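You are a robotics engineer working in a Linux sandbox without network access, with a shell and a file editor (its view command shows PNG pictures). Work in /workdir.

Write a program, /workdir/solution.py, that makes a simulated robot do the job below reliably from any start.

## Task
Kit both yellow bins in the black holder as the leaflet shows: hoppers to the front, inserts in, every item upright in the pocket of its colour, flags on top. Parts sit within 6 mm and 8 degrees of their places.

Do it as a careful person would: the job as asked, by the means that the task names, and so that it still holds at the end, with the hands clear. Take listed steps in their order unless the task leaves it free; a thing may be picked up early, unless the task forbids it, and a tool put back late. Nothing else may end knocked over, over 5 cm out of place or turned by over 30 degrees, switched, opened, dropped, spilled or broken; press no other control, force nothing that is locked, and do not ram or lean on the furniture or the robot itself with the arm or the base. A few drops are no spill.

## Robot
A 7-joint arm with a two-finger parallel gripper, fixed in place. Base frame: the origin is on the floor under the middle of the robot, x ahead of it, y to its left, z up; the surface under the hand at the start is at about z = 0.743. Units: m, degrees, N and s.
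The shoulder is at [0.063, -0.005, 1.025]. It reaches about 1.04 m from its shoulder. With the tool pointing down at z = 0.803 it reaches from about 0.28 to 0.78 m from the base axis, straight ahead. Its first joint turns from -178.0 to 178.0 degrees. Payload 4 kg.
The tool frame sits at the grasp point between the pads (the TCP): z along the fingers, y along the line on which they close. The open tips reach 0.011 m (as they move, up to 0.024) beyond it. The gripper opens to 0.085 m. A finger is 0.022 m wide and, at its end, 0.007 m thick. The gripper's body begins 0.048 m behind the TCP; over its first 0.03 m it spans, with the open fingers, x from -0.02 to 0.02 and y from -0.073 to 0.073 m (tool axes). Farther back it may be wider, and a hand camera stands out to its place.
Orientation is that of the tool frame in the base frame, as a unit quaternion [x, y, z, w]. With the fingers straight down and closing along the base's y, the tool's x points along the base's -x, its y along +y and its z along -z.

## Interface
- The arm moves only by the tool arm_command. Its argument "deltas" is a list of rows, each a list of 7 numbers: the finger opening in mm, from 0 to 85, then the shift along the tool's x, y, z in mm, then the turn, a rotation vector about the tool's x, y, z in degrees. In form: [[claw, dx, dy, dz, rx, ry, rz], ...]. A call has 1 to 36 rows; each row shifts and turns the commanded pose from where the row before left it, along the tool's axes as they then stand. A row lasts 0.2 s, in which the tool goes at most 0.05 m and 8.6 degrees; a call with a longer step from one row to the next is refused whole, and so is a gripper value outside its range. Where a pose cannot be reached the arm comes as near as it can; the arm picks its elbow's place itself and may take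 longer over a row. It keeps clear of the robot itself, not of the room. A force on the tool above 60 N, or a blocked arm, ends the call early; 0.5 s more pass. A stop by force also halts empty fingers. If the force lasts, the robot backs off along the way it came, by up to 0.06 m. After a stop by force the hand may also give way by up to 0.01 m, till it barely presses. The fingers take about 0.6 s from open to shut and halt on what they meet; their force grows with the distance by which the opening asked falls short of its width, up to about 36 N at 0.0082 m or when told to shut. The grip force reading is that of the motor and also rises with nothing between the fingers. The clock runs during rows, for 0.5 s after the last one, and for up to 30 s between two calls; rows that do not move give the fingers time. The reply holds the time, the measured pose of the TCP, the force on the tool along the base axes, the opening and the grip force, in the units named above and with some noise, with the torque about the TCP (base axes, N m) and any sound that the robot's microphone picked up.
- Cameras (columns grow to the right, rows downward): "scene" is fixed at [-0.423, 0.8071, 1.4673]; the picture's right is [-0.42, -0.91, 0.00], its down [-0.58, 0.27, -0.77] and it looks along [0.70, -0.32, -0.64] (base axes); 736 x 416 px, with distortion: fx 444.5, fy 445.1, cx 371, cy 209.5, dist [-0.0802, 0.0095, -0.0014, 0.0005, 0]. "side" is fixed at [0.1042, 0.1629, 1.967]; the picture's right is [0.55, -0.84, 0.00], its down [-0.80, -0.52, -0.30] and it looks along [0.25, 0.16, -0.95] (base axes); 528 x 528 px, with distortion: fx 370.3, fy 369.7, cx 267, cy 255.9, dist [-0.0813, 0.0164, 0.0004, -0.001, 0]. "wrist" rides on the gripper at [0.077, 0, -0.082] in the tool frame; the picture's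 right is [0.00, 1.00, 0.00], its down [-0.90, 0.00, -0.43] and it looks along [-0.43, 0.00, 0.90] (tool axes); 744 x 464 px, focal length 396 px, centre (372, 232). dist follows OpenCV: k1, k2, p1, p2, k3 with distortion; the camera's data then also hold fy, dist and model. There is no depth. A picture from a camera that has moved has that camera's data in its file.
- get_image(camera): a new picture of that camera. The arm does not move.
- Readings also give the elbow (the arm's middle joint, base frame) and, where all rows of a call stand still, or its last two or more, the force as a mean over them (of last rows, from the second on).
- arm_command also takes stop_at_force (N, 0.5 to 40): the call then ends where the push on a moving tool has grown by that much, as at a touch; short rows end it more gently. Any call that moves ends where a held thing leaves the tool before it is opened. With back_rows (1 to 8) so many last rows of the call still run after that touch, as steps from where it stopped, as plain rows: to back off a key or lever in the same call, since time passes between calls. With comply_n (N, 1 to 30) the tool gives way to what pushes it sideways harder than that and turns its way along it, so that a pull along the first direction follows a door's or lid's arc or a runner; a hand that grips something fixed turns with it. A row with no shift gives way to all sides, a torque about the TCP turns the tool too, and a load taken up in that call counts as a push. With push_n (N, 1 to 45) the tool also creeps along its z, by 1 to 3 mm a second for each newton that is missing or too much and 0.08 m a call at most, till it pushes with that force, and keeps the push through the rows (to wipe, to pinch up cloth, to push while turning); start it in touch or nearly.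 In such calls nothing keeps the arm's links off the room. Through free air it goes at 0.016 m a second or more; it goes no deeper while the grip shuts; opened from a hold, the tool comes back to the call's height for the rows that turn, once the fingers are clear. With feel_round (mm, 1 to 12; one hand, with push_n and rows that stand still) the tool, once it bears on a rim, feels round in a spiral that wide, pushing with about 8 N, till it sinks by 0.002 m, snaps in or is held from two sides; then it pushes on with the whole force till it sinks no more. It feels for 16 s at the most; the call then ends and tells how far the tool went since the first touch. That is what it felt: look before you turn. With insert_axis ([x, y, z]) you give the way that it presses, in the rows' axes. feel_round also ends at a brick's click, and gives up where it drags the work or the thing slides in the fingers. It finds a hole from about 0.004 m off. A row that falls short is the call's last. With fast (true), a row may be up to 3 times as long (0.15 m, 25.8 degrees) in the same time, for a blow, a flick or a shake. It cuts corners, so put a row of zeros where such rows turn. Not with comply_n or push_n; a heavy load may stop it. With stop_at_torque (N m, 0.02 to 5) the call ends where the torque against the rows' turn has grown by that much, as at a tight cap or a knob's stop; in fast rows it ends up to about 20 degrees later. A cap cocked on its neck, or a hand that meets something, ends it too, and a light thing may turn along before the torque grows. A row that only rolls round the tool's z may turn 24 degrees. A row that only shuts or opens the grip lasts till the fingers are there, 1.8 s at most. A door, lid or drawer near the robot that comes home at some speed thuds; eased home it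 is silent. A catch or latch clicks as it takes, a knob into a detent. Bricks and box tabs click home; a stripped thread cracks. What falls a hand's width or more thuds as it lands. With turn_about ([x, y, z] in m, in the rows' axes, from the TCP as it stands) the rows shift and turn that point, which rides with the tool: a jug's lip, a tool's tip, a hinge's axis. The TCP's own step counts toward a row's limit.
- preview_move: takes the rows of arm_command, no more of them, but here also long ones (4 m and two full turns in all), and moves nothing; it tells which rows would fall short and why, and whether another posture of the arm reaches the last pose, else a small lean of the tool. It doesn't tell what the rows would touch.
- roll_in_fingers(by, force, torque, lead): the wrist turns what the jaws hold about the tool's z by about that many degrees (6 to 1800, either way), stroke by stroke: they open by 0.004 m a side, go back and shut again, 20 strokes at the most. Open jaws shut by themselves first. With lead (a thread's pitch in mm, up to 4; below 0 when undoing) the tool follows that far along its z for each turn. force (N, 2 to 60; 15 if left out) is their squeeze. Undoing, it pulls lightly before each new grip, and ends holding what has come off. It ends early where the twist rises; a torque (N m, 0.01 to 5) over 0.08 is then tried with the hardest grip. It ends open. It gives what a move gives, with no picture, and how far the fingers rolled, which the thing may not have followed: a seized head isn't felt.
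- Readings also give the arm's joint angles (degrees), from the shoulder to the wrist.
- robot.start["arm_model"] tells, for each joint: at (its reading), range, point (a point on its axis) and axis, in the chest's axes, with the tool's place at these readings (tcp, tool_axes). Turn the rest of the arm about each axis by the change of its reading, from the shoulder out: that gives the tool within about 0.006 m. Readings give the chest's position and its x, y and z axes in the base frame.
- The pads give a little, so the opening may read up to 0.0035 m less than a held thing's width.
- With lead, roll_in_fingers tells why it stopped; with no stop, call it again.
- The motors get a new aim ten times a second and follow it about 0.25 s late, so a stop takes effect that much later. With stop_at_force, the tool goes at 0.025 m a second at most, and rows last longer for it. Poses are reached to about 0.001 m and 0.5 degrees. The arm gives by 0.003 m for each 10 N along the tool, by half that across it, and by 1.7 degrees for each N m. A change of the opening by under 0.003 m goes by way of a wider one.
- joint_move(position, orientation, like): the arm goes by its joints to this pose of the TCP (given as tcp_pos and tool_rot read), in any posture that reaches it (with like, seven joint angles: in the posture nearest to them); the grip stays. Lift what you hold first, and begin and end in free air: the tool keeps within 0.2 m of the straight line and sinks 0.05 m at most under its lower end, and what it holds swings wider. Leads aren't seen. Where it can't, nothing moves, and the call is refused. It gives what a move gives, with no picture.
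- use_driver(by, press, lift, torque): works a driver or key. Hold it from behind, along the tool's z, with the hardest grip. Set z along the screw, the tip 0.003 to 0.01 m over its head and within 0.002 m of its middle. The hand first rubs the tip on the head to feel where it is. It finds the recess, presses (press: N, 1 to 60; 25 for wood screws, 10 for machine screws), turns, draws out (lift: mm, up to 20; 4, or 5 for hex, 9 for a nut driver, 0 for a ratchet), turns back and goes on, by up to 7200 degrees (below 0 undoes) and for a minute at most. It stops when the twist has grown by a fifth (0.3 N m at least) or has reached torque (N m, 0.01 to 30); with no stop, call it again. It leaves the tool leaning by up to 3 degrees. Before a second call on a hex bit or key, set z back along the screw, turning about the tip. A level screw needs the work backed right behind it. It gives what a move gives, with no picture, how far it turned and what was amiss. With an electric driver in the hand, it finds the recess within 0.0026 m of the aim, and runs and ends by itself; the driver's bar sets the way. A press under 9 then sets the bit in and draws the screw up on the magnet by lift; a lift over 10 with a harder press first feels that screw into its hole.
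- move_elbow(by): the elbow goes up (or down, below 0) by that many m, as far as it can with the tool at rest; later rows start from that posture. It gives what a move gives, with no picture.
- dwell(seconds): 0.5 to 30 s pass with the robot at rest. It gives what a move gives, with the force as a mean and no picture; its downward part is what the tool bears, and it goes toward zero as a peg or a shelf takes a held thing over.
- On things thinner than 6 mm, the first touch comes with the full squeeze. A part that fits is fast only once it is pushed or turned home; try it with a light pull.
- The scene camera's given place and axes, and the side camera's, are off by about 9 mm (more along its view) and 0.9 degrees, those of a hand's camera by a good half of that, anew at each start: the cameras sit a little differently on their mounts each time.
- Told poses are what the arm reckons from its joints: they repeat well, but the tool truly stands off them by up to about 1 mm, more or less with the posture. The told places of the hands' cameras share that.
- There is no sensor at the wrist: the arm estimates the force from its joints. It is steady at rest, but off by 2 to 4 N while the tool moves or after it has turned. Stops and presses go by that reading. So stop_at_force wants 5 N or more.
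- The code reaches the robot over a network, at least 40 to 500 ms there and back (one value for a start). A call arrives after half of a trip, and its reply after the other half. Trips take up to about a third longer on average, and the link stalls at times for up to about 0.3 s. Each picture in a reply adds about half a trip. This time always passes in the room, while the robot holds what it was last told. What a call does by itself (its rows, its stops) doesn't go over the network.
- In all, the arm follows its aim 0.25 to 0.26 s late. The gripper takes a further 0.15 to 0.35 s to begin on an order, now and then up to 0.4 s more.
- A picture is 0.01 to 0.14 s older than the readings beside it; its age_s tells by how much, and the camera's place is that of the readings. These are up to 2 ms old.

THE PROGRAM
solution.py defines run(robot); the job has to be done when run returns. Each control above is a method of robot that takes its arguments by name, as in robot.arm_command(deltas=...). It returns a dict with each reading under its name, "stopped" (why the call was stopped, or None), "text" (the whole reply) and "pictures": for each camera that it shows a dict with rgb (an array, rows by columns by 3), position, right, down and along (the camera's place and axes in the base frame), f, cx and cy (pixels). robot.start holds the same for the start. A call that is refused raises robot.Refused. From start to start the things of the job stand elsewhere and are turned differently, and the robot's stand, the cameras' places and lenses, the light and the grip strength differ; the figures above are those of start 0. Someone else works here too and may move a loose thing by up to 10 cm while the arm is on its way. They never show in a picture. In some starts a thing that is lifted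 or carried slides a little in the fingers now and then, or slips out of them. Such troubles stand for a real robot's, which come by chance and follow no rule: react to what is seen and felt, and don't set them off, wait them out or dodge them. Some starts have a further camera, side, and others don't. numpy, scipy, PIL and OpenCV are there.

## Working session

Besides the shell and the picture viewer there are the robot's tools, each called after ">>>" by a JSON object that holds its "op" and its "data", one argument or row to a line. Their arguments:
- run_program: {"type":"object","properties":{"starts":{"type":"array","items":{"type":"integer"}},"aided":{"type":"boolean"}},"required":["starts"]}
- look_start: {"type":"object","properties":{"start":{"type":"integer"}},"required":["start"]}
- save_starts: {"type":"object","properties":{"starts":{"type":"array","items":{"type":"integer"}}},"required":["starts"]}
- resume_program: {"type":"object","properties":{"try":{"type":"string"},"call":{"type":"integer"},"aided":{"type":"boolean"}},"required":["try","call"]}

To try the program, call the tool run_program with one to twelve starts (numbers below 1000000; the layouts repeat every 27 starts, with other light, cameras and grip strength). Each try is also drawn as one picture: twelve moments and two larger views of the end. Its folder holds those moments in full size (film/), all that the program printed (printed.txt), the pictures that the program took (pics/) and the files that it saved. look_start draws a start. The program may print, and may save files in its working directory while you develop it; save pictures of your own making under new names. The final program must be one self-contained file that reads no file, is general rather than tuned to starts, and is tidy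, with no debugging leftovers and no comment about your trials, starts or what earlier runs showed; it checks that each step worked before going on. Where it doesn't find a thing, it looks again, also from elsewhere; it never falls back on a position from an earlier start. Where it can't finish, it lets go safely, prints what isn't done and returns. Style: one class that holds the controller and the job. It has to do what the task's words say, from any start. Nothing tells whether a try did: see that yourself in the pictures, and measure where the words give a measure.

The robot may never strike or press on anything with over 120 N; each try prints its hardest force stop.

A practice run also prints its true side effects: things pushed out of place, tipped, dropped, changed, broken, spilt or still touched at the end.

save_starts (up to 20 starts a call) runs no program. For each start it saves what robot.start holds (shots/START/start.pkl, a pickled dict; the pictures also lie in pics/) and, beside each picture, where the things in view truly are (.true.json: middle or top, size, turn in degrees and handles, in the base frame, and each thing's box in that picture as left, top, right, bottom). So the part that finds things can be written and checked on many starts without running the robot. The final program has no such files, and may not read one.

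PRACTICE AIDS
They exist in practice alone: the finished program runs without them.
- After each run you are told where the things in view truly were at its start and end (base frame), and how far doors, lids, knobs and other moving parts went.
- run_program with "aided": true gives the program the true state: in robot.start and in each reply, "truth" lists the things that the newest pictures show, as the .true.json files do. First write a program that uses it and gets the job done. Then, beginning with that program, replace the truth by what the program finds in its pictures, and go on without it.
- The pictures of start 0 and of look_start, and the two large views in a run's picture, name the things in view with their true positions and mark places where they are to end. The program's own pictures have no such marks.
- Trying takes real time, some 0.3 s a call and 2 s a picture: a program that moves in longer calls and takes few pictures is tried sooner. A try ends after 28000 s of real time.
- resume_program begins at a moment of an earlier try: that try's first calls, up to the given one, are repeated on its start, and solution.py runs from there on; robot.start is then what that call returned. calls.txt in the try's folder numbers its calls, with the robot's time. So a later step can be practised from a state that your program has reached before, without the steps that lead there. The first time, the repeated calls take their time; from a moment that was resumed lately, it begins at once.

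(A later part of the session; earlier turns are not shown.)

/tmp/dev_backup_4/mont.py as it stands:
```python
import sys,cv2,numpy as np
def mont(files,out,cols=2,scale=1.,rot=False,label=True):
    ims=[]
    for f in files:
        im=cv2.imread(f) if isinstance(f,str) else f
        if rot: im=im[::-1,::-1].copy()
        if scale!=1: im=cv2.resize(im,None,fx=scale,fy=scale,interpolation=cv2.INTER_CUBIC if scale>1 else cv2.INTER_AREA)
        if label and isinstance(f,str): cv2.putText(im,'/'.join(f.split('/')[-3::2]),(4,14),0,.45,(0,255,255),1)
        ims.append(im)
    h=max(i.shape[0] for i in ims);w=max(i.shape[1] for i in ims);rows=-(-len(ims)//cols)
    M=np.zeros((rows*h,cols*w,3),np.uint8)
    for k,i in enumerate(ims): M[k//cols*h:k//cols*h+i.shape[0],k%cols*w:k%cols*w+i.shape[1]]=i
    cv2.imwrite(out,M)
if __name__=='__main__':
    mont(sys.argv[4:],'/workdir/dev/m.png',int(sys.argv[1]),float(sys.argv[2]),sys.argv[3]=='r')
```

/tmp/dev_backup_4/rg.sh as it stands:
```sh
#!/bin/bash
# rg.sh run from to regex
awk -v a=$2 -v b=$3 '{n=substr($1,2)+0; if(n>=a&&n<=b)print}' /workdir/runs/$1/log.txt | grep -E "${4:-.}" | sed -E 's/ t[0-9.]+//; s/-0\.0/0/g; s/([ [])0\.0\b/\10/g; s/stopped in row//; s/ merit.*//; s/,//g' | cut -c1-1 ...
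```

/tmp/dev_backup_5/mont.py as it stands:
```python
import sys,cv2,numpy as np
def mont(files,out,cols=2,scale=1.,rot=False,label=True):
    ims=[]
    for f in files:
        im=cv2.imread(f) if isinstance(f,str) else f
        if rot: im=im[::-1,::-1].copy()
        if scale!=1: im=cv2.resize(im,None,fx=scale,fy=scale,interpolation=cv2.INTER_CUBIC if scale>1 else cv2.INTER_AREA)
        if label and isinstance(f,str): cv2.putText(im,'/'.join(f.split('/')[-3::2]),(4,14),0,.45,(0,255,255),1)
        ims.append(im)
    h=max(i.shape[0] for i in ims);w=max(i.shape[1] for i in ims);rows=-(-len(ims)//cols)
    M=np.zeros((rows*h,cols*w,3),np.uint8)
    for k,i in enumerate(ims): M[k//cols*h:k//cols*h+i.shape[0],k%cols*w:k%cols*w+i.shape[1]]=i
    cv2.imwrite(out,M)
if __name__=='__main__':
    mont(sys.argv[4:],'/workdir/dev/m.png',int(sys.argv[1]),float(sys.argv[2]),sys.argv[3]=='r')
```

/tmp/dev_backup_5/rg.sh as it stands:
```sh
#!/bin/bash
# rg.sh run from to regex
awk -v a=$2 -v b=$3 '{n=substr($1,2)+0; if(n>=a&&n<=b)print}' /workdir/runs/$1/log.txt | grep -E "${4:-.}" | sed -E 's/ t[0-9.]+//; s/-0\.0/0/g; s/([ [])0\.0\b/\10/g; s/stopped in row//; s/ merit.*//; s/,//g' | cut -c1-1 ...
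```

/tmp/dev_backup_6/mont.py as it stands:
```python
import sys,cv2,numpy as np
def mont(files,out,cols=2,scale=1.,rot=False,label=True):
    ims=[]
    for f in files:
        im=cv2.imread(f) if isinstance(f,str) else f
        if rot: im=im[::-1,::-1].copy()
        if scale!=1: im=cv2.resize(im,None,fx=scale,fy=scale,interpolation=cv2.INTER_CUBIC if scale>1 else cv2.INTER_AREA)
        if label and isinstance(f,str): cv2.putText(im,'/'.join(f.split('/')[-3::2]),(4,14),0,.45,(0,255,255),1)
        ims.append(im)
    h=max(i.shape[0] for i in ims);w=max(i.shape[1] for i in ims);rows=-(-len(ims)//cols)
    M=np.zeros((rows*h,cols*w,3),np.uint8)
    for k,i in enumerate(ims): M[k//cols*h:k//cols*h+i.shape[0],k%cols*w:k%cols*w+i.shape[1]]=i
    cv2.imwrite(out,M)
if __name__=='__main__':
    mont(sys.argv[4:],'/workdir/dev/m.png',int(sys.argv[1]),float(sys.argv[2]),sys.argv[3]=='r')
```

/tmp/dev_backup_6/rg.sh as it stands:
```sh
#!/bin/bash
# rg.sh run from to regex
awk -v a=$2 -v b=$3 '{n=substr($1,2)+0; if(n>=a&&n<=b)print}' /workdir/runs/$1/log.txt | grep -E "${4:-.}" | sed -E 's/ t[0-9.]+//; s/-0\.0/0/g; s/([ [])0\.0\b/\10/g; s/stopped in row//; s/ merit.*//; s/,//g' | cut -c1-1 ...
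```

View /workdir/dev/m.png

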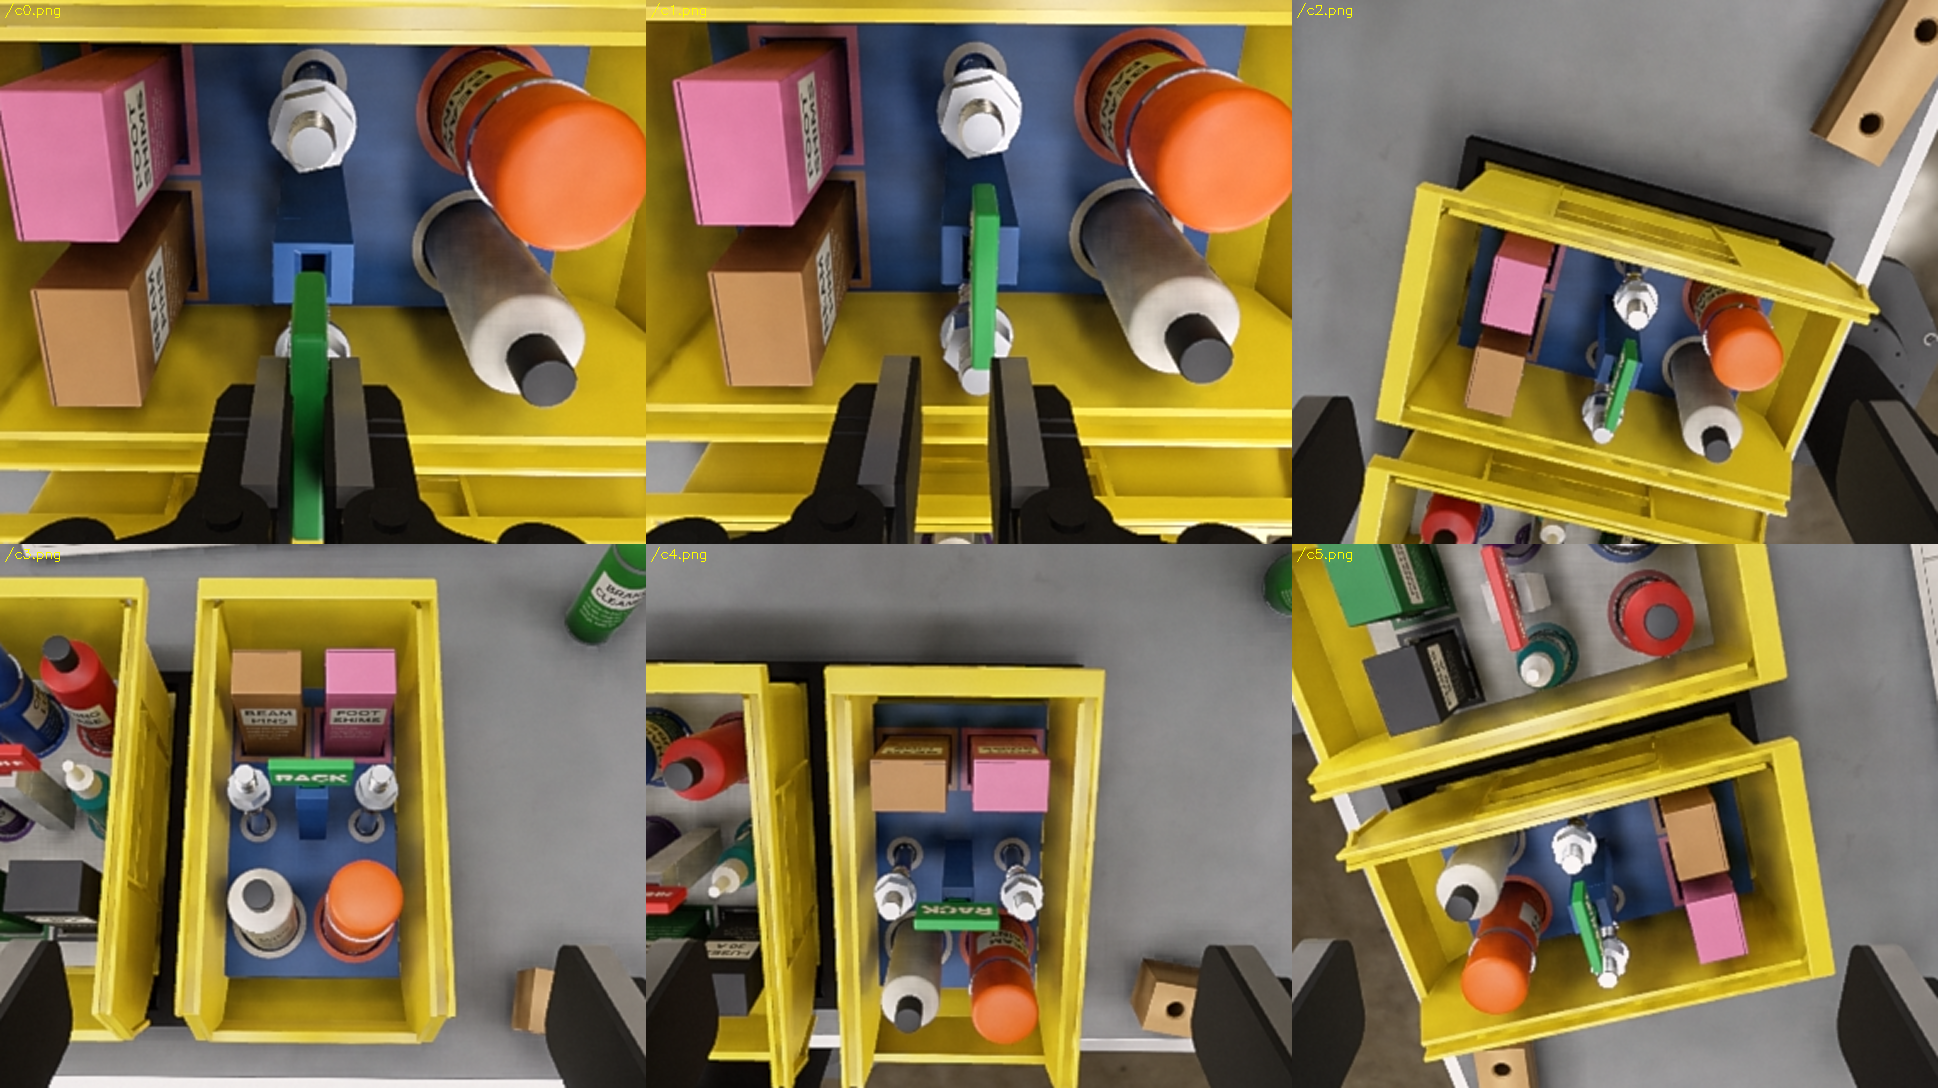

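```bash
cd /workdir/dev; ./rg.sh 033_start98 200 232 | grep -vE "move (put|pick|lower) True" | cut -c1-150; ./rg.sh 033_start98 262 292 | grep -vE "move (put|pick) True" | cut -c1-150; echo; ./rg.sh 033_start99 284 332 | grep -vE "move (put|pick|lower) True|follow" | cut -c1-150; python3 mont.py 3 .85 6 ../runs/033_start98/v212.jpg ../runs/033_start98/v214.jpg ../runs/033_start98/v226.jpg ../runs/033_start99/v298.jpg ../runs/033_start99/v303.jpg ../runs/033_start99/v305.jpg
```

```text
#201 fit shows blue can 0.79 moved [0.6 0.5 0 0 0 0] err 
#201 PICK green carton tilt -10 at [-1. -0.] w 28 depth 0 cant 0 z 113 lean 0 final True
#201 fingers 46.0 45.6 0.1 
#203 fit confirm green carton 0.94 moved [0.2 0 0 0 0 0.5] err 
#205 fit confirm green carton 0.95 moved [-0.3 0.1 0 0 0 0.3] err 
#207 fit confirm green carton 0.93 moved [-0.1 0.1 0 0 0 -0.1] err 
#208 fingers 21 28.0 26.1 
#212 aim green carton 0.76 moved [-1.6 -0.1 -0.9 0 1.0 0] err 
#214 aim green carton 0.86 moved [-0.6 -0.1 -2.0 -0.1 0.5 0] err 
#216 move lower False  4: force [0.2 0.4 35.6 0.2 -0.3 -0.2] F [0 0.6 -0.7] 28.0
#219 aim green carton 0.79 moved [-1.9 0 -0.5 0 1.3 0] err 
#221 aim green carton 0.83 moved [0 -0.3 -2.3 -0.1 0.2 0] err 
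#223 move lower False  4: force [-0.2 0.2 37.4 -0.1 -0.5 0.1] F [0.2 -0.6 1.5] 28.0
#226 aim green carton 0.95 moved [3.6 -0.6 -10.6 -0.3 -2.0 0] err 
#228 aim green carton 0.83 moved [0.4 -0.5 -1.3 -0.3 0 0] err 
#230 move lower False  6: force [0.1 0 38.3 -0.1 -0.2 0.4] F [-1.5 0.2 2.5] 28.0
#265 aim green carton 0.95 moved [4.1 -0.1 -14.4 0 -1.9 0] err 
#266 move lower True  [-0.3 -0.3 -0.1 0.1 0 0.2] F [-0.4 -1.6 -1.5] 28.0
#267 aim green carton 0.95 moved [4.1 -0.1 -14.3 0 -2.0 0] err 
#268 move lower True  [-0.4 -0.3 0 0.1 0 0.2] F [0.2 0.5 -0.1] 28.0
#269 move lower False  11: force [0.3 1.0 16.2 0 -0.1 -0.3] F [0.4 -0.6 1.2] 28.0
#270 fingers 46.0 46.1 0.1 
#271 move let_go True  [-0.9 -0.9 -0.3 0 0.1 0] F [-0.3 -0.3 0.3] 46.1
#273 fit shows green carton 0.93 moved [-1.1 -0.1 0 0 0 0.1] err 
#273 SAY green carton: couldn't be set down there
#274 move withdraw True  [0 0.1 -0.2 0 0 0] F [-0.2 0.3 0.1] 46.1
#274 PICK green carton tilt 0 at [0. 0.] w 28 depth 0 cant 0 z 111 lean 0 final True
#274 fingers 46.0 46.1 0 
#276 fit confirm green carton 0.93 moved [0.6 0 0 0 0 0.3] err 
#278 fit confirm green carton 0.96 moved [0 -0.1 0 0 0 0] err 
#280 fit confirm green carton 0.96 moved [0.1 -0.2 0 0 0 0] err 
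#281 fingers 21 28.0 26.8 
#285 aim green carton 0.95 moved [-0.6 0.2 0.1 0.1 0 0] err 
#286 move lower True  [-0.3 -0.2 -0.1 -0.1 -0.1 0] F [-1.1 0.5 -0.4] 28.0
#287 aim green carton 0.91 moved [-1.1 0.2 -0.4 0.1 0 0] err 
#288 move lower True  [-0.1 0 -0.4 -0.1 -0.1 0] F [0.9 -0.8 -1.0] 28.0
#289 move lower True  [0.3 0.2 1.7 0.1 0.2 0] F [0.9 -0.7 3.2] 28.0
#290 fingers 35.0 35.1 0 
#291 move let_go True  [0.3 0.3 0.2 0.1 0 0] F [-0.4 0.1 0.9] 35.1

#284 fit shows white cartridge 0.92 moved [0.3 -0.4 0 0 0 0] err 
#284 PICK orange can tilt 0 at [0. 0.] w 39 depth 0 cant 0 z 117 lean 0 final True
#285 fingers 57.0 57.3 0 
#287 fit confirm orange can 0.92 moved [-0.8 0.1 0 0 0 -2.6] err 
#289 fit confirm orange can 0.92 moved [0.1 0.3 0 0 0 -2.3] err 
#291 fit confirm orange can 0.92 moved [0 -0.1 0 0 0 0] err 
#292 fingers 32 38.4 11.8 
#296 aim orange can 0.77 moved [3.1 0.6 -0.1 0.3 -1.5 0] err 
#298 aim orange can 0.76 moved [0.7 0.1 0.3 0 0 0] err 
#300 move lower False  8: force [0.1 0.7 20.7 0 0 -0.1] F [2.0 0.9 -4.0] 38.1
#303 aim orange can 0.78 moved [1.7 0 -1.4 0 0 0] err 
#305 aim orange can 0.9 moved [4.2 0.1 -15.5 0 -2.0 0] err 
#308 aim orange can 0.79 moved [2.4 0.1 0.1 0 -1.1 0] err 
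#310 aim orange can 0.91 moved [4.2 -0.1 -15.6 0 -2.0 0] err 
#313 aim orange can 0.8 moved [2.4 0 0 0 -0.8 0] err 
#315 aim orange can 0.91 moved [4.4 0.1 -15.5 0 -2.1 0] err 
#318 aim orange can 0.81 moved [2.4 0 -0.3 0 -0.9 0] err 
#320 aim orange can 0.91 moved [4.5 0.1 -15.6 0 -2.2 0] err 
#323 aim orange can 0.78 moved [2.4 0 0 0 -1.0 0] err 
#325 aim orange can 0.78 moved [3.9 0 0.6 0 -2.1 0] err 
#327 move lower False  9: force [1.9 0.3 9.4 0 -0.2 0.1] F [-1.5 1.4 -3.5] 38.4
#328 fingers 46.0 46.1 0.1 
#329 move let_go True  [-0.3 -0.1 0.1 0 0 0] F [-0.1 -0.1 -4.4] 46.1
#331 fit shows orange can 0.84 moved [0.3 1.3 0 0 0 0] err 
#331 PICK brown carton tilt 0 at [0. 0.] w 28 depth 0 cant 0 z 111 lean 0 final True
#331 fingers 46.0 46.1 0 
```

View /workdir/dev/m.png

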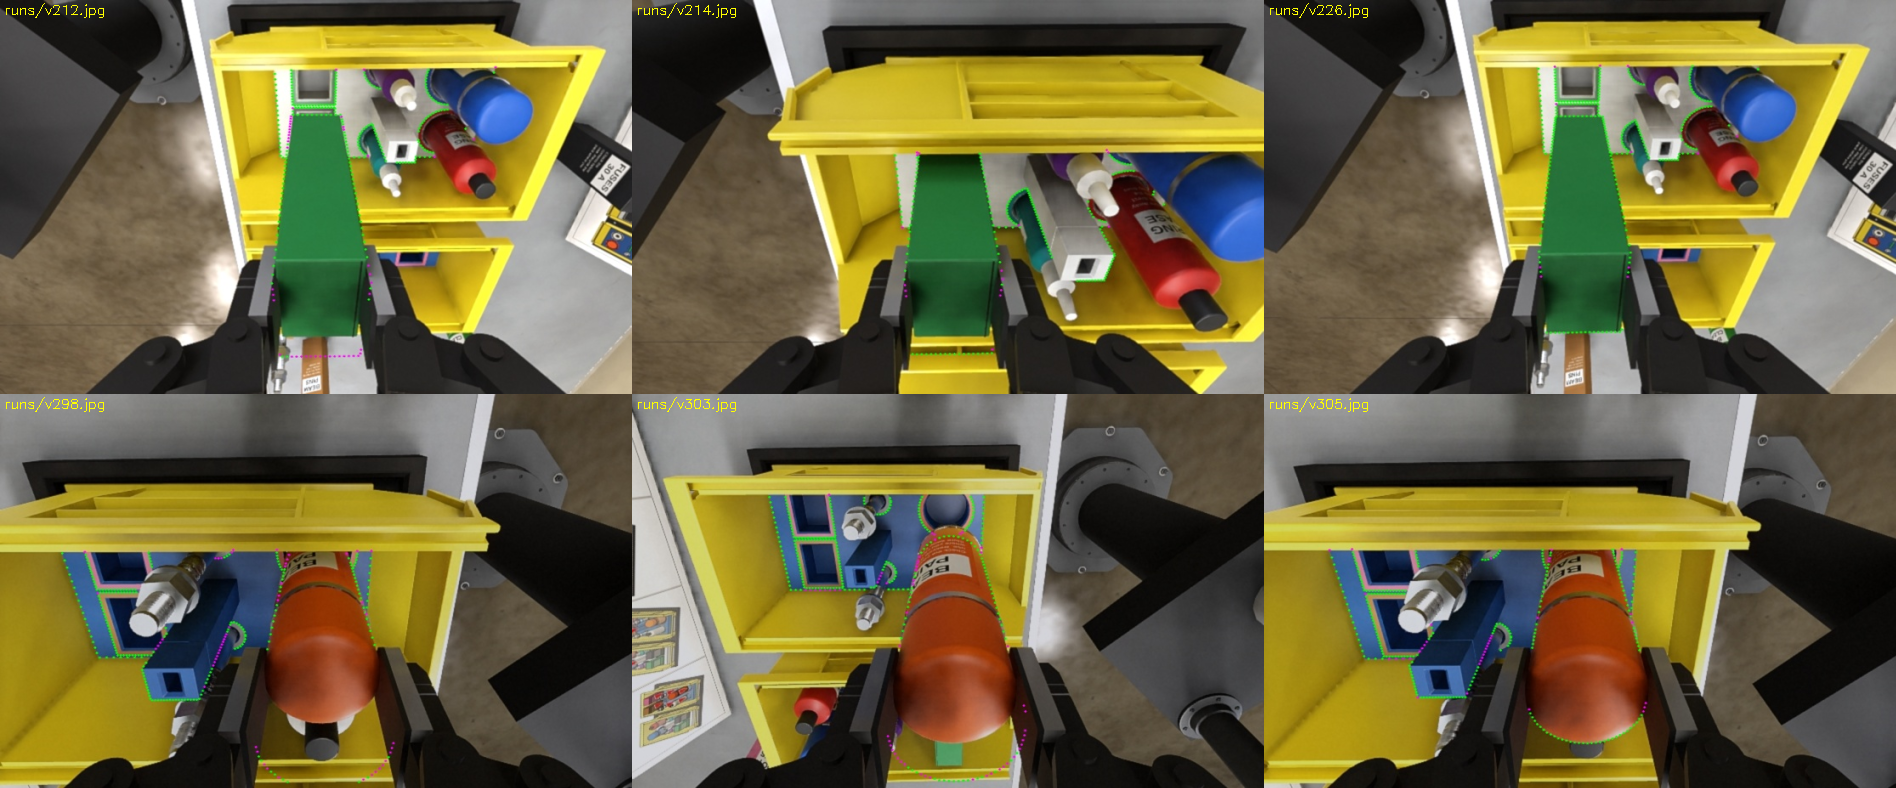

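```bash
cd /workdir/dev && cat p1_head.py && cat p2_motion.py
```

```text
"""Kits two bins in their holder as the leaflet shows: bins, inserts, items, flags.

Every thing is modelled as a few coloured convex solids. The same models serve to find things in
the wrist camera's pictures, to measure how they sit in the hand and to plan free moves.
Lengths are in mm, angles in degrees, poses are 4 x 4 matrices in the base frame. A thing's own
frame lies under its foot, with x to the right and y to the back as it stands in the finished kit.
"""
from itertools import islice, product, takewhile
from types import SimpleNamespace

import cv2
import numpy as np
from scipy.ndimage import maximum_filter
from scipy.spatial import ConvexHull, cKDTree
from scipy.spatial.transform import Rotation

inv, norm = np.linalg.inv, np.linalg.norm

# The leaflet. For each kit: its bay's x, its insert, its flag and its items with their pockets.
KITS = (
    (-86, "white", "red", (
        ("bottle", "purple", -37, 0), ("bottle", "teal", 37, 0),
        ("cartridge", "red", 28, 66), ("can", "blue", -28, 66),
        ("carton", "green", -28, -66), ("carton", "black", 28, -66))),
    (86, "blue", "green", (
        ("anchor", "steel", -37, 0), ("anchor", "steel", 37, 0),
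        ("cartridge", "white", -28, -66), ("can", "orange", 28, -66),
        ("carton", "brown", -28, 66), ("carton", "pink", 28, 66))),
)
SLOTS = {"anchor": 30, "flag": 40}
RADIUS = {"can": 20, "cartridge": 17.5, "bottle": 13, "anchor": 6}
BAY_FLOOR, BIN_FLOOR, POCKET_FLOOR, RACK_FLOOR = 6, 3.6, 4.5, 6
INSERT_TOP, POST_TOP, SOCKET_DEPTH = 30, 125, 16

# How things are held: the length of pad in use, and the places (x, y, the tips' height, yaw, width).
HOLDS = {
    "bin": (24, [(x, y, 95, 90, 11) for x in (-65.5, 65.5) for y in range(-114, 91, 34)]
            + [(x, 115.3, 95, 0, 14.5) for x in (-35, 0, 35)]),
    "insert": (18, [(0, 0, 92, 0, 22), (0, 0, 92, 90, 18)]),
    "carton": (18, [(0, 0, 88, 0, 28), (0, 0, 88, 90, 40)]),
    "can": (18, [(0, 0, 95, 0, 39)]),
    "cartridge": (15, [(0, 0, 88, 0, 35)]),
    "bottle": (10, [(0, 0, 89, 0, 16)]),
    "anchor": (10, [(0, 0, 115.5, 0, 12)]),
    "flag": (10, [(0, 0, 26, 0, 6), (0, 0, 30, 90, 44)]),
}
TILTS = (0, 10, 20, 30, 45, 60)
# A bin that is out of reach otherwise is taken with the fingers leaning across its wall; it tips as they shut.
CANTS = (0, 10, 20)
# The same for things that have fallen over. The pads then reach past the thing's axis by one of the depths.
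LYING_HOLDS = {
    "carton": [(0, 0, z, yaw, width) for z in (80, 45, 10) for yaw, width in ((0, 28), (90, 40))],
    "can": [(0, 0, z, 0, 39) for z in (85, 50, 15)],
    "cartridge": [(0, 0, z, 0, 35) for z in (85, 50, 15)],
    "bottle": [(0, 0, z, 0, 25.5) for z in (58, 35, 10)],
    "anchor": [(0, 0, z, 0, 12) for z in (66, 45, 15)],
    "flag": [(0, 0, z, 90, 44) for z in (20, 25)],
}
LYING_TILTS, DEPTHS = (30, 45, 60, 70, 90, 110, 130), (12, 7, 2.5)
# Where to set a thing down, try after try: this far beside its place, along the pads and across them.
TRIES = ((0, 0), (0, 0), (4, 0), (-4, 0), (0, 2.5), (0, -2.5), (8, 0), (-8, 0))

# Hue, its tolerance, least and greatest saturation.
COLOURS = {
    "yellow": (52, 11, .42, 1), "orange": (17, 8, .6, 1), "red": (2, 10, .5, 1),
    "brown": (28, 7, .42, .8), "wood": (33, 7, .36, .75), "pink": (338, 14, .3, .75),
    "purple": (277, 22, .3, 1), "blue": (220, 15, .35, 1), "teal": (177, 17, .35, 1),
    "green": (128, 28, .33, 1),
}

# Points on a can's silver ring and bottom, and on a carton's white labels.
MARKS = {
    "can": [(r * np.cos(a), r * np.sin(a), z) for r, z in ((20, 91), (12, 0)) for a in np.radians(range(0, 360, 15))],
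    "carton": list(product(range(-12, 13, 4), (-14, 14), range(78, 95, 4))),
}

# Rounds of places to look at, in the holder's frame: x, y, and the tool's yaw and tilt.
STATIONS = (
    ((-480, 30, 0, 25), (-170, -20, 0, 25), (170, -20, 0, 25), (480, 30, 0, 25),
     (300, 120, -90, 25), (0, 80, -90, 10), (0, 330, 0, 60), (0, 80, 90, 10), (-300, 120, 90, 25)),
    ((-420, -60, 40, 10), (-200, -130, 0, 0), (0, -130, 0, 0), (200, -130, 0, 0), (420, -60, -40, 10)),
    ((450, 200, 0, 40), (220, 200, 0, 40), (0, 160, 0, 40), (-220, 200, 0, 40), (-450, 200, 0, 40)),
)
ALL_ROUND = ((-75, 5), (0, 40), (0, 10), (75, 5))
BENCH_MIDDLE, BENCH_HALF = (0, 180), (700, 360)

# The arm and the hand.
UPPER_ARM, FOREARM, WRIST_TO_TCP = 420.8, 314.3, 309.5
DRAWN_IN = (5, 0, 78, 0, 85)
OPEN = 85.0
SAG = .025
PASSING_HEIGHT, LIFT, DRAG = 180, 50, 70
CAMERA_TILT = 25.476
CAMERA_AT = (76.9, 0, -81.7)
JOINT_LIMITS = 130, 115, 90, 142, 140, 110, 160
MAST, MAST_HEAD = (-60, 167), np.linspace((-42, 226, 1522), (-4, 144, 1522), 4)

# How far a fit may shift and turn a thing.
FIXED = 1e-4
RESTING, NUDGED = (20, 20, FIXED, FIXED, FIXED, 20), (1, 1, FIXED, FIXED, FIXED, .5)
LEVEL, LOOSE = (20, 20, 20, FIXED, FIXED, 20), (20, 20, 20, 20, 20, 20)
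SLIDING, SWINGING, HANGING = (2, .3, 3, .5, FIXED, .5), (2, .3, 3, .5, 3, .5), (2, .6, 1, 2, 2, 1)
# From where the fits of a held thing start.
SLIDES, SWINGS, WIDE_SWINGS = (0, -5, 8, 16, 23), (0, 5, -5, 11, -11, 18, -18), (26, -26, 35, -35)
# Shares of a thing's outline that the pictures bear out.
SURE, CERTAIN = .72, .86


def shift(x=0.0, y=0.0, z=0.0):
    pose = np.eye(4)
    pose[:3, 3] = x, y, z
    return pose


def turn(x=0.0, y=0.0, z=0.0):
    """The turn by a rotation vector."""
    pose = np.eye(4)
    pose[:3, :3] = cv2.Rodrigues(np.radians([x, y, z]))[0]
    return pose


def to_pose(step):
    return shift(*step[:3]) @ turn(*step[3:])


def to_step(pose):
    return np.r_[pose[:3, 3], Rotation.from_matrix(pose[:3, :3]).as_rotvec(degrees=True)]


def apply(pose, points):
    return np.asarray(points) @ pose[:3, :3].T + pose[:3, 3]


def wrap(angle):
    return (angle + 180) % 360 - 180


def bearing(vector):
    return np.degrees(np.arctan2(vector[1], vector[0]))


def lean(pose):
    """The angle between a frame's z and the vertical."""
    return np.degrees(np.arccos(np.clip(pose[2, 2], -1, 1)))


def lies(thing, pose):
    return thing.kind in LYING_HOLDS and lean(pose) > 45


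def downward(yaw, tilt=0.0):
    """The tool pointing down, its camera on the side `yaw`, the fingers swung by `tilt` that way."""
    return turn(z=yaw) @ turn(y=-tilt) @ turn(x=180)


def canted(grip, angle):
    """A hold on a wall with the fingers swung across the wall, towards the thing's middle."""
    across, pads = grip[:3, 1], apply(grip, (0, 0, 10))
    axis = np.sign(pads @ across) * np.cross((0, 0, 1), across)
    return shift(*pads) @ turn(*angle * axis) @ shift(*-pads) @ grip


def ramp(value, zero, one):
    return np.clip((value - zero) / (one - zero), 0, 1)


def solid(colour, points):
    """The convex hull of some points, with its face planes and with points along its edges."""
    points = np.array(list(points), float)
    hull = ConvexHull(points)
    edges = {tuple(sorted(np.delete(face, k))) for i, face in enumerate(hull.simplices) for k in range(3)
             if hull.equations[i, :3] @ hull.equations[hull.neighbors[i, k], :3] < .9999}
    wire = np.vstack([np.linspace(points[a], points[b], int(norm(points[a] - points[b]) / 5) + 2)
                      for a, b in edges])
    centre = (points.min(0) + points.max(0)) / 2
    return SimpleNamespace(
        colour=colour, points=points[hull.vertices], wire=np.unique(wire.round(1), axis=0),
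        planes=np.unique(hull.equations.round(5), axis=0),
        centre=centre, radius=norm(points - centre, axis=1).max())


def box(colour, xs, ys, zs):
    return solid(colour, product(xs, ys, zs))


def prism(colour, xs, outline):
    return solid(colour, ((x, y, z) for x in xs for y, z in outline))


def lathe(colour, profile, x=0, y=0, sides=24):
    angles = np.linspace(0, 2 * np.pi, sides, endpoint=False)
    return solid(colour, ((x + r * np.cos(a), y + r * np.sin(a), z) for r, z in profile for a in angles))


def finger_reach(gap):
    """How far the finger tips stand beyond the TCP at this opening."""
    return 11 + .92 * (np.sqrt(57.1 ** 2 - (gap / 2 - 4.9) ** 2) - 43)


def hand_solids(gap):
    """The two pads, then the rest of the fingers, the gripper's body, the wrist and the camera."""
    tip, half = finger_reach(gap), gap / 2
    pad = [(s * x, z) for s in (-1, 1) for x, z in ((11, -38), (11, -6), (10.2, -3), (8, -.8), (5, 0))]
    solids = [solid("black", ((x, s * (half + y), tip + z) for x, z in pad for y in (0, 7.4))) for s in (-1, 1)]
    for s in (-1, 1):
        back = ((7, -4), (12, -6), (14, -37), (7, -37))
        joint = ((0, -38), (14, -36), (31, -48), (31, -58), (0, -52))
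        solids.append(prism("black", (-8, 8), [(s * (half + y), tip + z) for y, z in back]))
        solids.append(prism("black", (-14, 14), [(s * (half + y), tip + z) for y, z in joint]))
        solids.append(prism("black", (-20, 20), [(s * (half + 2), tip - 41), (s * (half + 14), tip - 41),
                                                 (s * (half + 31), tip - 58), (s * 66, -80), (s * 8, -80)]))
    return solids + [
        box("black", (-20, 20), (-40, 40), (-80, -48)), box("black", (-38, 38), (-66, 66), (-105, -78)),
        lathe("black", ((50, -320), (50, -100)), sides=12), box("black", (30, 102), (-48, 48), (-135, -80))]


def shape(kind, colour):
    """The solids of a thing."""
    if kind == "can":
        return [lathe(colour, ((18.5, 0), (19.8, 1), (19.8, 92), (19.4, 122.5), (18.2, 126), (15, 128)))]
    if kind == "cartridge":
        return [lathe(colour, ((16.5, 0), (17.4, 1), (17.4, 111), (15, 115), (8, 118))),
                lathe("black", ((7.7, 118), (7.7, 133)))]
    if kind == "bottle":
        return [lathe(colour, ((11.5, 0), (12.7, 1.5), (12.7, 80), (8, 87.5))),
                lathe("white", ((8, 87.5), (8, 103.7), (4, 106.5))),
                lathe("white", ((4.2, 106.5), (3.1, 122)), sides=12)]
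    if kind == "anchor":
        return [lathe(colour, ((5, 0), (5.9, 1.5), (5.9, 129), (5.2, 130))), lathe(colour, ((12, 100), (12, 102.5))),
                lathe(colour, ((10.2, 102.5), (10.2, 113)), sides=12)]
    if kind == "carton":
        return [box(colour, (-20, 20), (-14, 14), (0, 118))]
    if kind == "flag":
        return [box(colour, (-21.8, 21.8), (-3, 3), (18.2, 41.2)), box(colour, (-5, 5), (-3, 3), (1.2, 18.2))]
    if kind == "flag rack":
        return [box(colour, (-70, 70), (-25, 25), (0, 22))]
    if kind == "anchor rack":
        return [box(colour, (-50, 50), (-20, 20), (0, 40))]
    if kind == "holder":
        return [box(colour, (-169.5, 169.5), (-134.5, 126.5), (0, 18))]
    if kind == "insert":
        ring = (INSERT_TOP, INSERT_TOP + .3)
        solids = [box(colour, (-57, 57), (-102, 102), (0, INSERT_TOP)),
                  box(colour, (-9, 9), (-11, 11), (INSERT_TOP, POST_TOP))]
        for item, tint, x, y in next(kit[3] for kit in KITS if kit[1] == colour):
            tint = "white" if tint in ("steel", "white") else "pale " + tint
            solids.append(box(tint, (x - 26.75, x + 26.75), (y - 20.75, y + 20.75), ring) if item == "carton" else
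                          lathe(tint, [(RADIUS[item] + 6.75, z) for z in ring], x, y, 32))
        return solids
    if kind == "bin":
        wall = ((-104.5, 0), (-139.5, 25), (-145.8, 69), (-130.5, 120), (109, 120), (107.5, 0))
        solids = [box(colour, (-66.7, 66.7), (-104.5, 107.5), (0, BIN_FLOOR)),
                  box("inner " + colour, (-59.5, 59.5), (-104.5, 104.4), (BIN_FLOOR, BIN_FLOOR + .4)),
                  box(colour, (-71, 71), (108.5, 122.8), (115, 126.4))]
        solids += [prism(colour, (-63, 63), outline) for outline in (
            ((104.4, 0), (107.5, 0), (109, 120), (106, 120)),
            ((-104.5, 0), (-139.5, 25), (-137, 27), (-104.5, BIN_FLOOR)),
            ((-139.5, 25), (-145.8, 69), (-142.5, 69), (-137, 27)))]
        for s in (-1, 1):
            solids += [prism(colour, (s * 59.6, s * 64), wall),
                       box(colour, (s * 64, s * 71), (-131, 122.8), (115, 126.4))]
        return solids
    sheet = (("white", 0, ((-210, 0), (210, 0), (210, 300), (-210, 300))),
             ("black", .5, ((-176, 237), (-106, 215), (-126, 167), (-197, 189))),
             ("yellow", .5, ((-74, 233), (-8, 212), (-9, 196), (-27, 155), (-93, 175), (-94, 188))))
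    return [solid(tint, apply(shift(z=4) @ turn(x=-30), [(x, y, z) for x, z in outline for y in (-front, 1)]))
            for tint, front, outline in sheet]


def model(kind, colour, solids=None):
    """A thing. Its pose is None while it isn't known; `last` is then where it was before."""
    solids = solids or shape(kind, colour)
    wire = np.vstack([part.wire for part in solids])
    return SimpleNamespace(kind=kind, colour=colour, name=f"{colour} {kind}", solids=solids, wire=wire,
                           low=wire.min(0), high=wire.max(0), radius=norm(np.ptp(wire, axis=0)) / 2,
                           pose=None, last=None, parent=None, done=False)


def posed(thing, pose):
    return SimpleNamespace(**{**vars(thing), "pose": pose})


def middle(thing):
    return apply(thing.pose, (thing.low + thing.high) / 2)


def paint(image, points, value):
    """Fills the hull of some points in an image."""
    return cv2.fillConvexPoly(image, cv2.convexHull(points[:, :2].round().astype(np.int32)), value)


def peaks(image, least, apart):
    """Yields the cells (u, v) of an image's highest peaks, wiping each out."""
    while image.max() > least:
        peak = cv2.minMaxLoc(image)[3]
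        yield peak
        cv2.circle(image, peak, apart, -1, -1)


def rests(thing, angles, heights=(0,)):
    """The poses of a thing that is tipped by these angles, each way, with its lowest point at these heights."""
    axes = ((0, 1), (1, 0), (0, -1), (-1, 0))[:1 if thing.kind in RADIUS else 4 if thing.high[0] > 55 else 2]
    turns = [turn(angle * x, angle * y) for angle in angles for x, y in (axes if angle % 180 else axes[:1])]
    centre = (0, 0, thing.high[2] / 2)
    return [shift(*-apply(tipped, centre)[:2], height - apply(tipped, thing.wire)[:, 2].min()) @ tipped
            for height in heights for tipped in turns]


def best_of(options):
    return max(filter(None, options), key=lambda option: option.merit, default=None)


class Kitter:
    """The controller and the job."""

    def __init__(self, robot):
        self.robot = robot
        self.held = self.grip = None
        self.read(robot.start)
        self.gap = OPEN
        self.arm = {key: np.array(value, float) for key, value in robot.start["arm_model"].items()}
        self.chest = shift(*np.multiply(robot.start["chest position"], 1000))
        self.shoulder = apply(self.chest, 1000 * np.r_[self.arm["point"][0, :2], self.arm["point"][1, 2]])
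        self.mount = shift(*CAMERA_AT) @ turn(y=-CAMERA_TILT) @ turn(z=90)
        self.correction = np.eye(4)
        self.grey = None
        self.hands = {}
        self.table = 743.0

        self.holder, self.leaflet = model("holder", "black"), model("leaflet", "white")
        self.racks = {kind: model(kind + " rack", "wood") for kind in ("flag", "anchor")}
        self.spare = model("can", "green")
        self.bins, self.inserts, self.items, self.flags = [], [], [], []
        for bay, insert, flag, items in KITS:
            self.bins.append(self.part("bin", "yellow", self.holder, shift(bay, 3, BAY_FLOOR)))
            self.inserts.append(self.part("insert", insert, self.bins[-1], shift(z=BIN_FLOOR)))
            self.flags.append(self.part("flag", flag, self.inserts[-1], shift(z=POST_TOP - SOCKET_DEPTH)))
            self.items += [self.part(kind, colour, self.inserts[-1], shift(x, y, POCKET_FLOOR))
                           for kind, colour, x, y in items]
        self.parts = self.bins + self.inserts + self.items + self.flags
        self.things = [self.holder, self.leaflet, self.spare, *self.racks.values(), *self.parts]
        self.blocked = []

    @staticmethod
    def part(kind, colour, parent, seat):
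        """A thing of the kit, which belongs at `seat` in the frame of `parent`."""
        thing = model(kind, colour)
        thing.parent, thing.seat = parent, seat
        return thing

    def known(self, *but):
        return [thing for thing in self.things if thing.pose is not None and not any(thing is b for b in but)]

    def hand(self, pose, gap):
        gap = round(gap * 5) / 5
        if gap not in self.hands:
            self.hands[gap] = model("hand", "black", hand_solids(gap))
        return posed(self.hands[gap], pose)

    def read(self, reply):
        self.reply = reply
        self.tool = shift(*np.multiply(reply["tcp_pos"], 1000))
        self.tool[:3, :3] = Rotation.from_quat(reply["tool_rot"]).as_matrix()
        self.opening = 1000 * reply["finger_gap"]
        if self.held and self.opening < self.held.width - 2.5:
            thing, self.held = self.held, None
            thing.pose = self.tool @ inv(self.grip)
            self.lose(thing)
            raise RuntimeError(f"{thing.name}: slipped out of the fingers")

    # ---------------------------------------------------------------- reach and room

    def joints(self, pose, swivel=0):
        """The joint angles that reach a pose, elbow up and clear of their limits and of the robot's mast; or None."""
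        x, y, along = pose[:3, :3].T
        wrist = pose[:3, 3] - WRIST_TO_TCP * along - self.shoulder
        span = norm(wrist)
        if not 262 < span < 727:
            return None
        rise = np.arcsin(wrist[2] / span) + np.arccos((span + (UPPER_ARM ** 2 - FOREARM ** 2) / span) / UPPER_ARM / 2)
        out, elbow, up = (turn(*wrist / span * swivel) @ turn(z=bearing(wrist)))[:3, :3].T
        upper = np.cos(rise) * out + np.sin(rise) * up
        fore = (wrist - UPPER_ARM * upper) / FOREARM
        links = self.shoulder + np.vstack([np.linspace(UPPER_ARM * upper, end, 12) for end in (np.zeros(3), wrist)])
        if norm(links[:, :2] - MAST, axis=1).min() < 101 or norm(links[:, None] - MAST_HEAD, axis=2).min() < 124:
            return self.joints(pose, swivel + 20) if span > 520 and swivel < 60 else None
        heading = bearing(upper if swivel else wrist)
        out, side, _ = turn(z=heading)[:3, :3].T
        hinge = np.cross(fore, along)
        angles = np.array([
            heading, bearing((upper[2], upper @ out)), bearing((elbow @ side, np.cross(elbow, side) @ upper)),
            np.degrees(np.arccos(upper @ fore)), bearing((elbow @ hinge, np.cross(hinge, elbow) @ fore)),
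            bearing((fore @ along, norm(hinge))), bearing((-hinge @ y, hinge @ x))])
        if abs(angles[4]) > 100:
            angles[4:] = wrap(angles[4:] * (1, -1, 1) + (180, 0, 180))
        locked = abs(angles[5]) < 12 and abs(angles[4]) > 50
        return angles if not locked and (np.abs(angles) < JOINT_LIMITS).all() else None

    def forward(self, angles):
        """The tool's pose at these joint angles."""
        pose = shift(*1000 * self.arm["tcp"])
        pose[:3, :3] = self.arm["tool_axes"].T
        for point, axis, change in list(zip(1000 * self.arm["point"], self.arm["axis"], angles - self.arm["at"]))[::-1]:
            pose = shift(*point) @ turn(*axis * change) @ shift(*-point) @ pose
        return self.chest @ pose

    @staticmethod
    def distance(body, others, far=20.0):
        """The gap between a body and the nearest of some others, `far` at the most."""
        gap = far
        for other in others:
            if norm(middle(body) - middle(other)) > body.radius + other.radius + far:
                continue
            for a, b in ((body, other), (other, body)):
                points = apply(inv(b.pose) @ a.pose, a.wire)
                points = points[((points > b.low - far) & (points < b.high + far)).all(1)]
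                for part in b.solids if len(points) else ():
                    gap = min(gap, (points @ part.planes[:, :3].T + part.planes[:, 3]).max(1).min())
        return gap

    def load(self, tool):
        """The hand, and what it holds, with the tool at this pose."""
        bodies = [self.hand(tool, self.opening if self.held else self.gap)]
        return bodies + [posed(self.held, tool @ inv(self.grip))] if self.held else bodies

    def raised(self, tool, bodies=None):
        """The pose straight above `tool` at which the hand and its load pass over all that stands on the bench."""
        lowest = min(apply(body.pose, body.wire)[:, 2].min() for body in bodies or self.load(tool))
        return shift(z=max(0, self.table + PASSING_HEIGHT - lowest)) @ tool

    # ---------------------------------------------------------------- moving

    def move(self, goal, step=30.0, **options):
        """Takes the tool along a straight line. Tells whether it got there."""
        way = to_step(inv(self.tool) @ goal)
        count = int(max(norm(way[:3]) / step, norm(way[3:]) / 6)) + 1
        path = [to_pose(way * share) for share in np.linspace(0, 1, min(count, 35) + 1)]
        rows = [[self.gap, *to_step(inv(a) @ b).round(5).tolist()] for a, b in zip(path, path[1:] + path[-1:])]
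        self.read(self.robot.arm_command(deltas=rows, **options))
        return not self.reply["stopped"] and norm(to_step(inv(goal) @ self.tool)) < 5

    def press(self, goal, force, **options):
        """Takes the tool slowly to a pose while it pushes down with this force."""
        self.move(goal, 5, push_n=force, insert_axis=(-self.tool[2, :3]).tolist(), **options)

    def fingers(self, gap):
        if gap != self.gap:
            self.gap = min(float(gap), OPEN)
            self.read(self.robot.arm_command(deltas=[[self.gap, 0, 0, 0, 0, 0, 0]] * 3))

    def free_way(self, start, end):
        """Whether the tool keeps near the straight line, and clear, as the joints go from one posture to another."""
        tools = [self.forward(angles) for angles in np.linspace(start, end, int(np.abs(end - start).max() / 4) + 3)]
        path = np.array([tool[:3, 3] for tool in tools])
        if norm(path - np.linspace(path[0], path[-1], len(path)), axis=1).max() > 170:
            return False
        others = self.known(self.held)
        return path[:, 2].min() > min(path[[0, -1], 2]) - 40 and all(
            self.distance(body, others, 8) >= 8 for tool in tools[1:-1] for body in self.load(tool))

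    def travel(self, goal):
        """Swings the arm through free air to a pose; if need be in legs, drawn in. Tells whether it got there."""
        end = self.joints(goal)
        for legs, drawn in [(1, 0), *product((2, 3, 5), (0, .3, .6, 1))] if end is not None else ():
            stops = np.linspace(self.reply["joint angles"], end, legs + 1)
            stops[1:-1, 1:6] += drawn * (DRAWN_IN - stops[1:-1, 1:6])
            if not all(map(self.free_way, stops, stops[1:])):
                continue
            try:
                for angles, pose in zip(stops[1:], [*map(self.forward, stops[1:-1]), goal]):
                    self.read(self.robot.joint_move(position=(pose[:3, 3] / 1000).tolist(), like=angles.tolist(),
                                                    orientation=Rotation.from_matrix(pose[:3, :3]).as_quat().tolist()))
                    if self.reply["stopped"]:
                        raise RuntimeError("the arm was stopped on its way")
                return True
            except self.robot.Refused:
                continue
        return False
```

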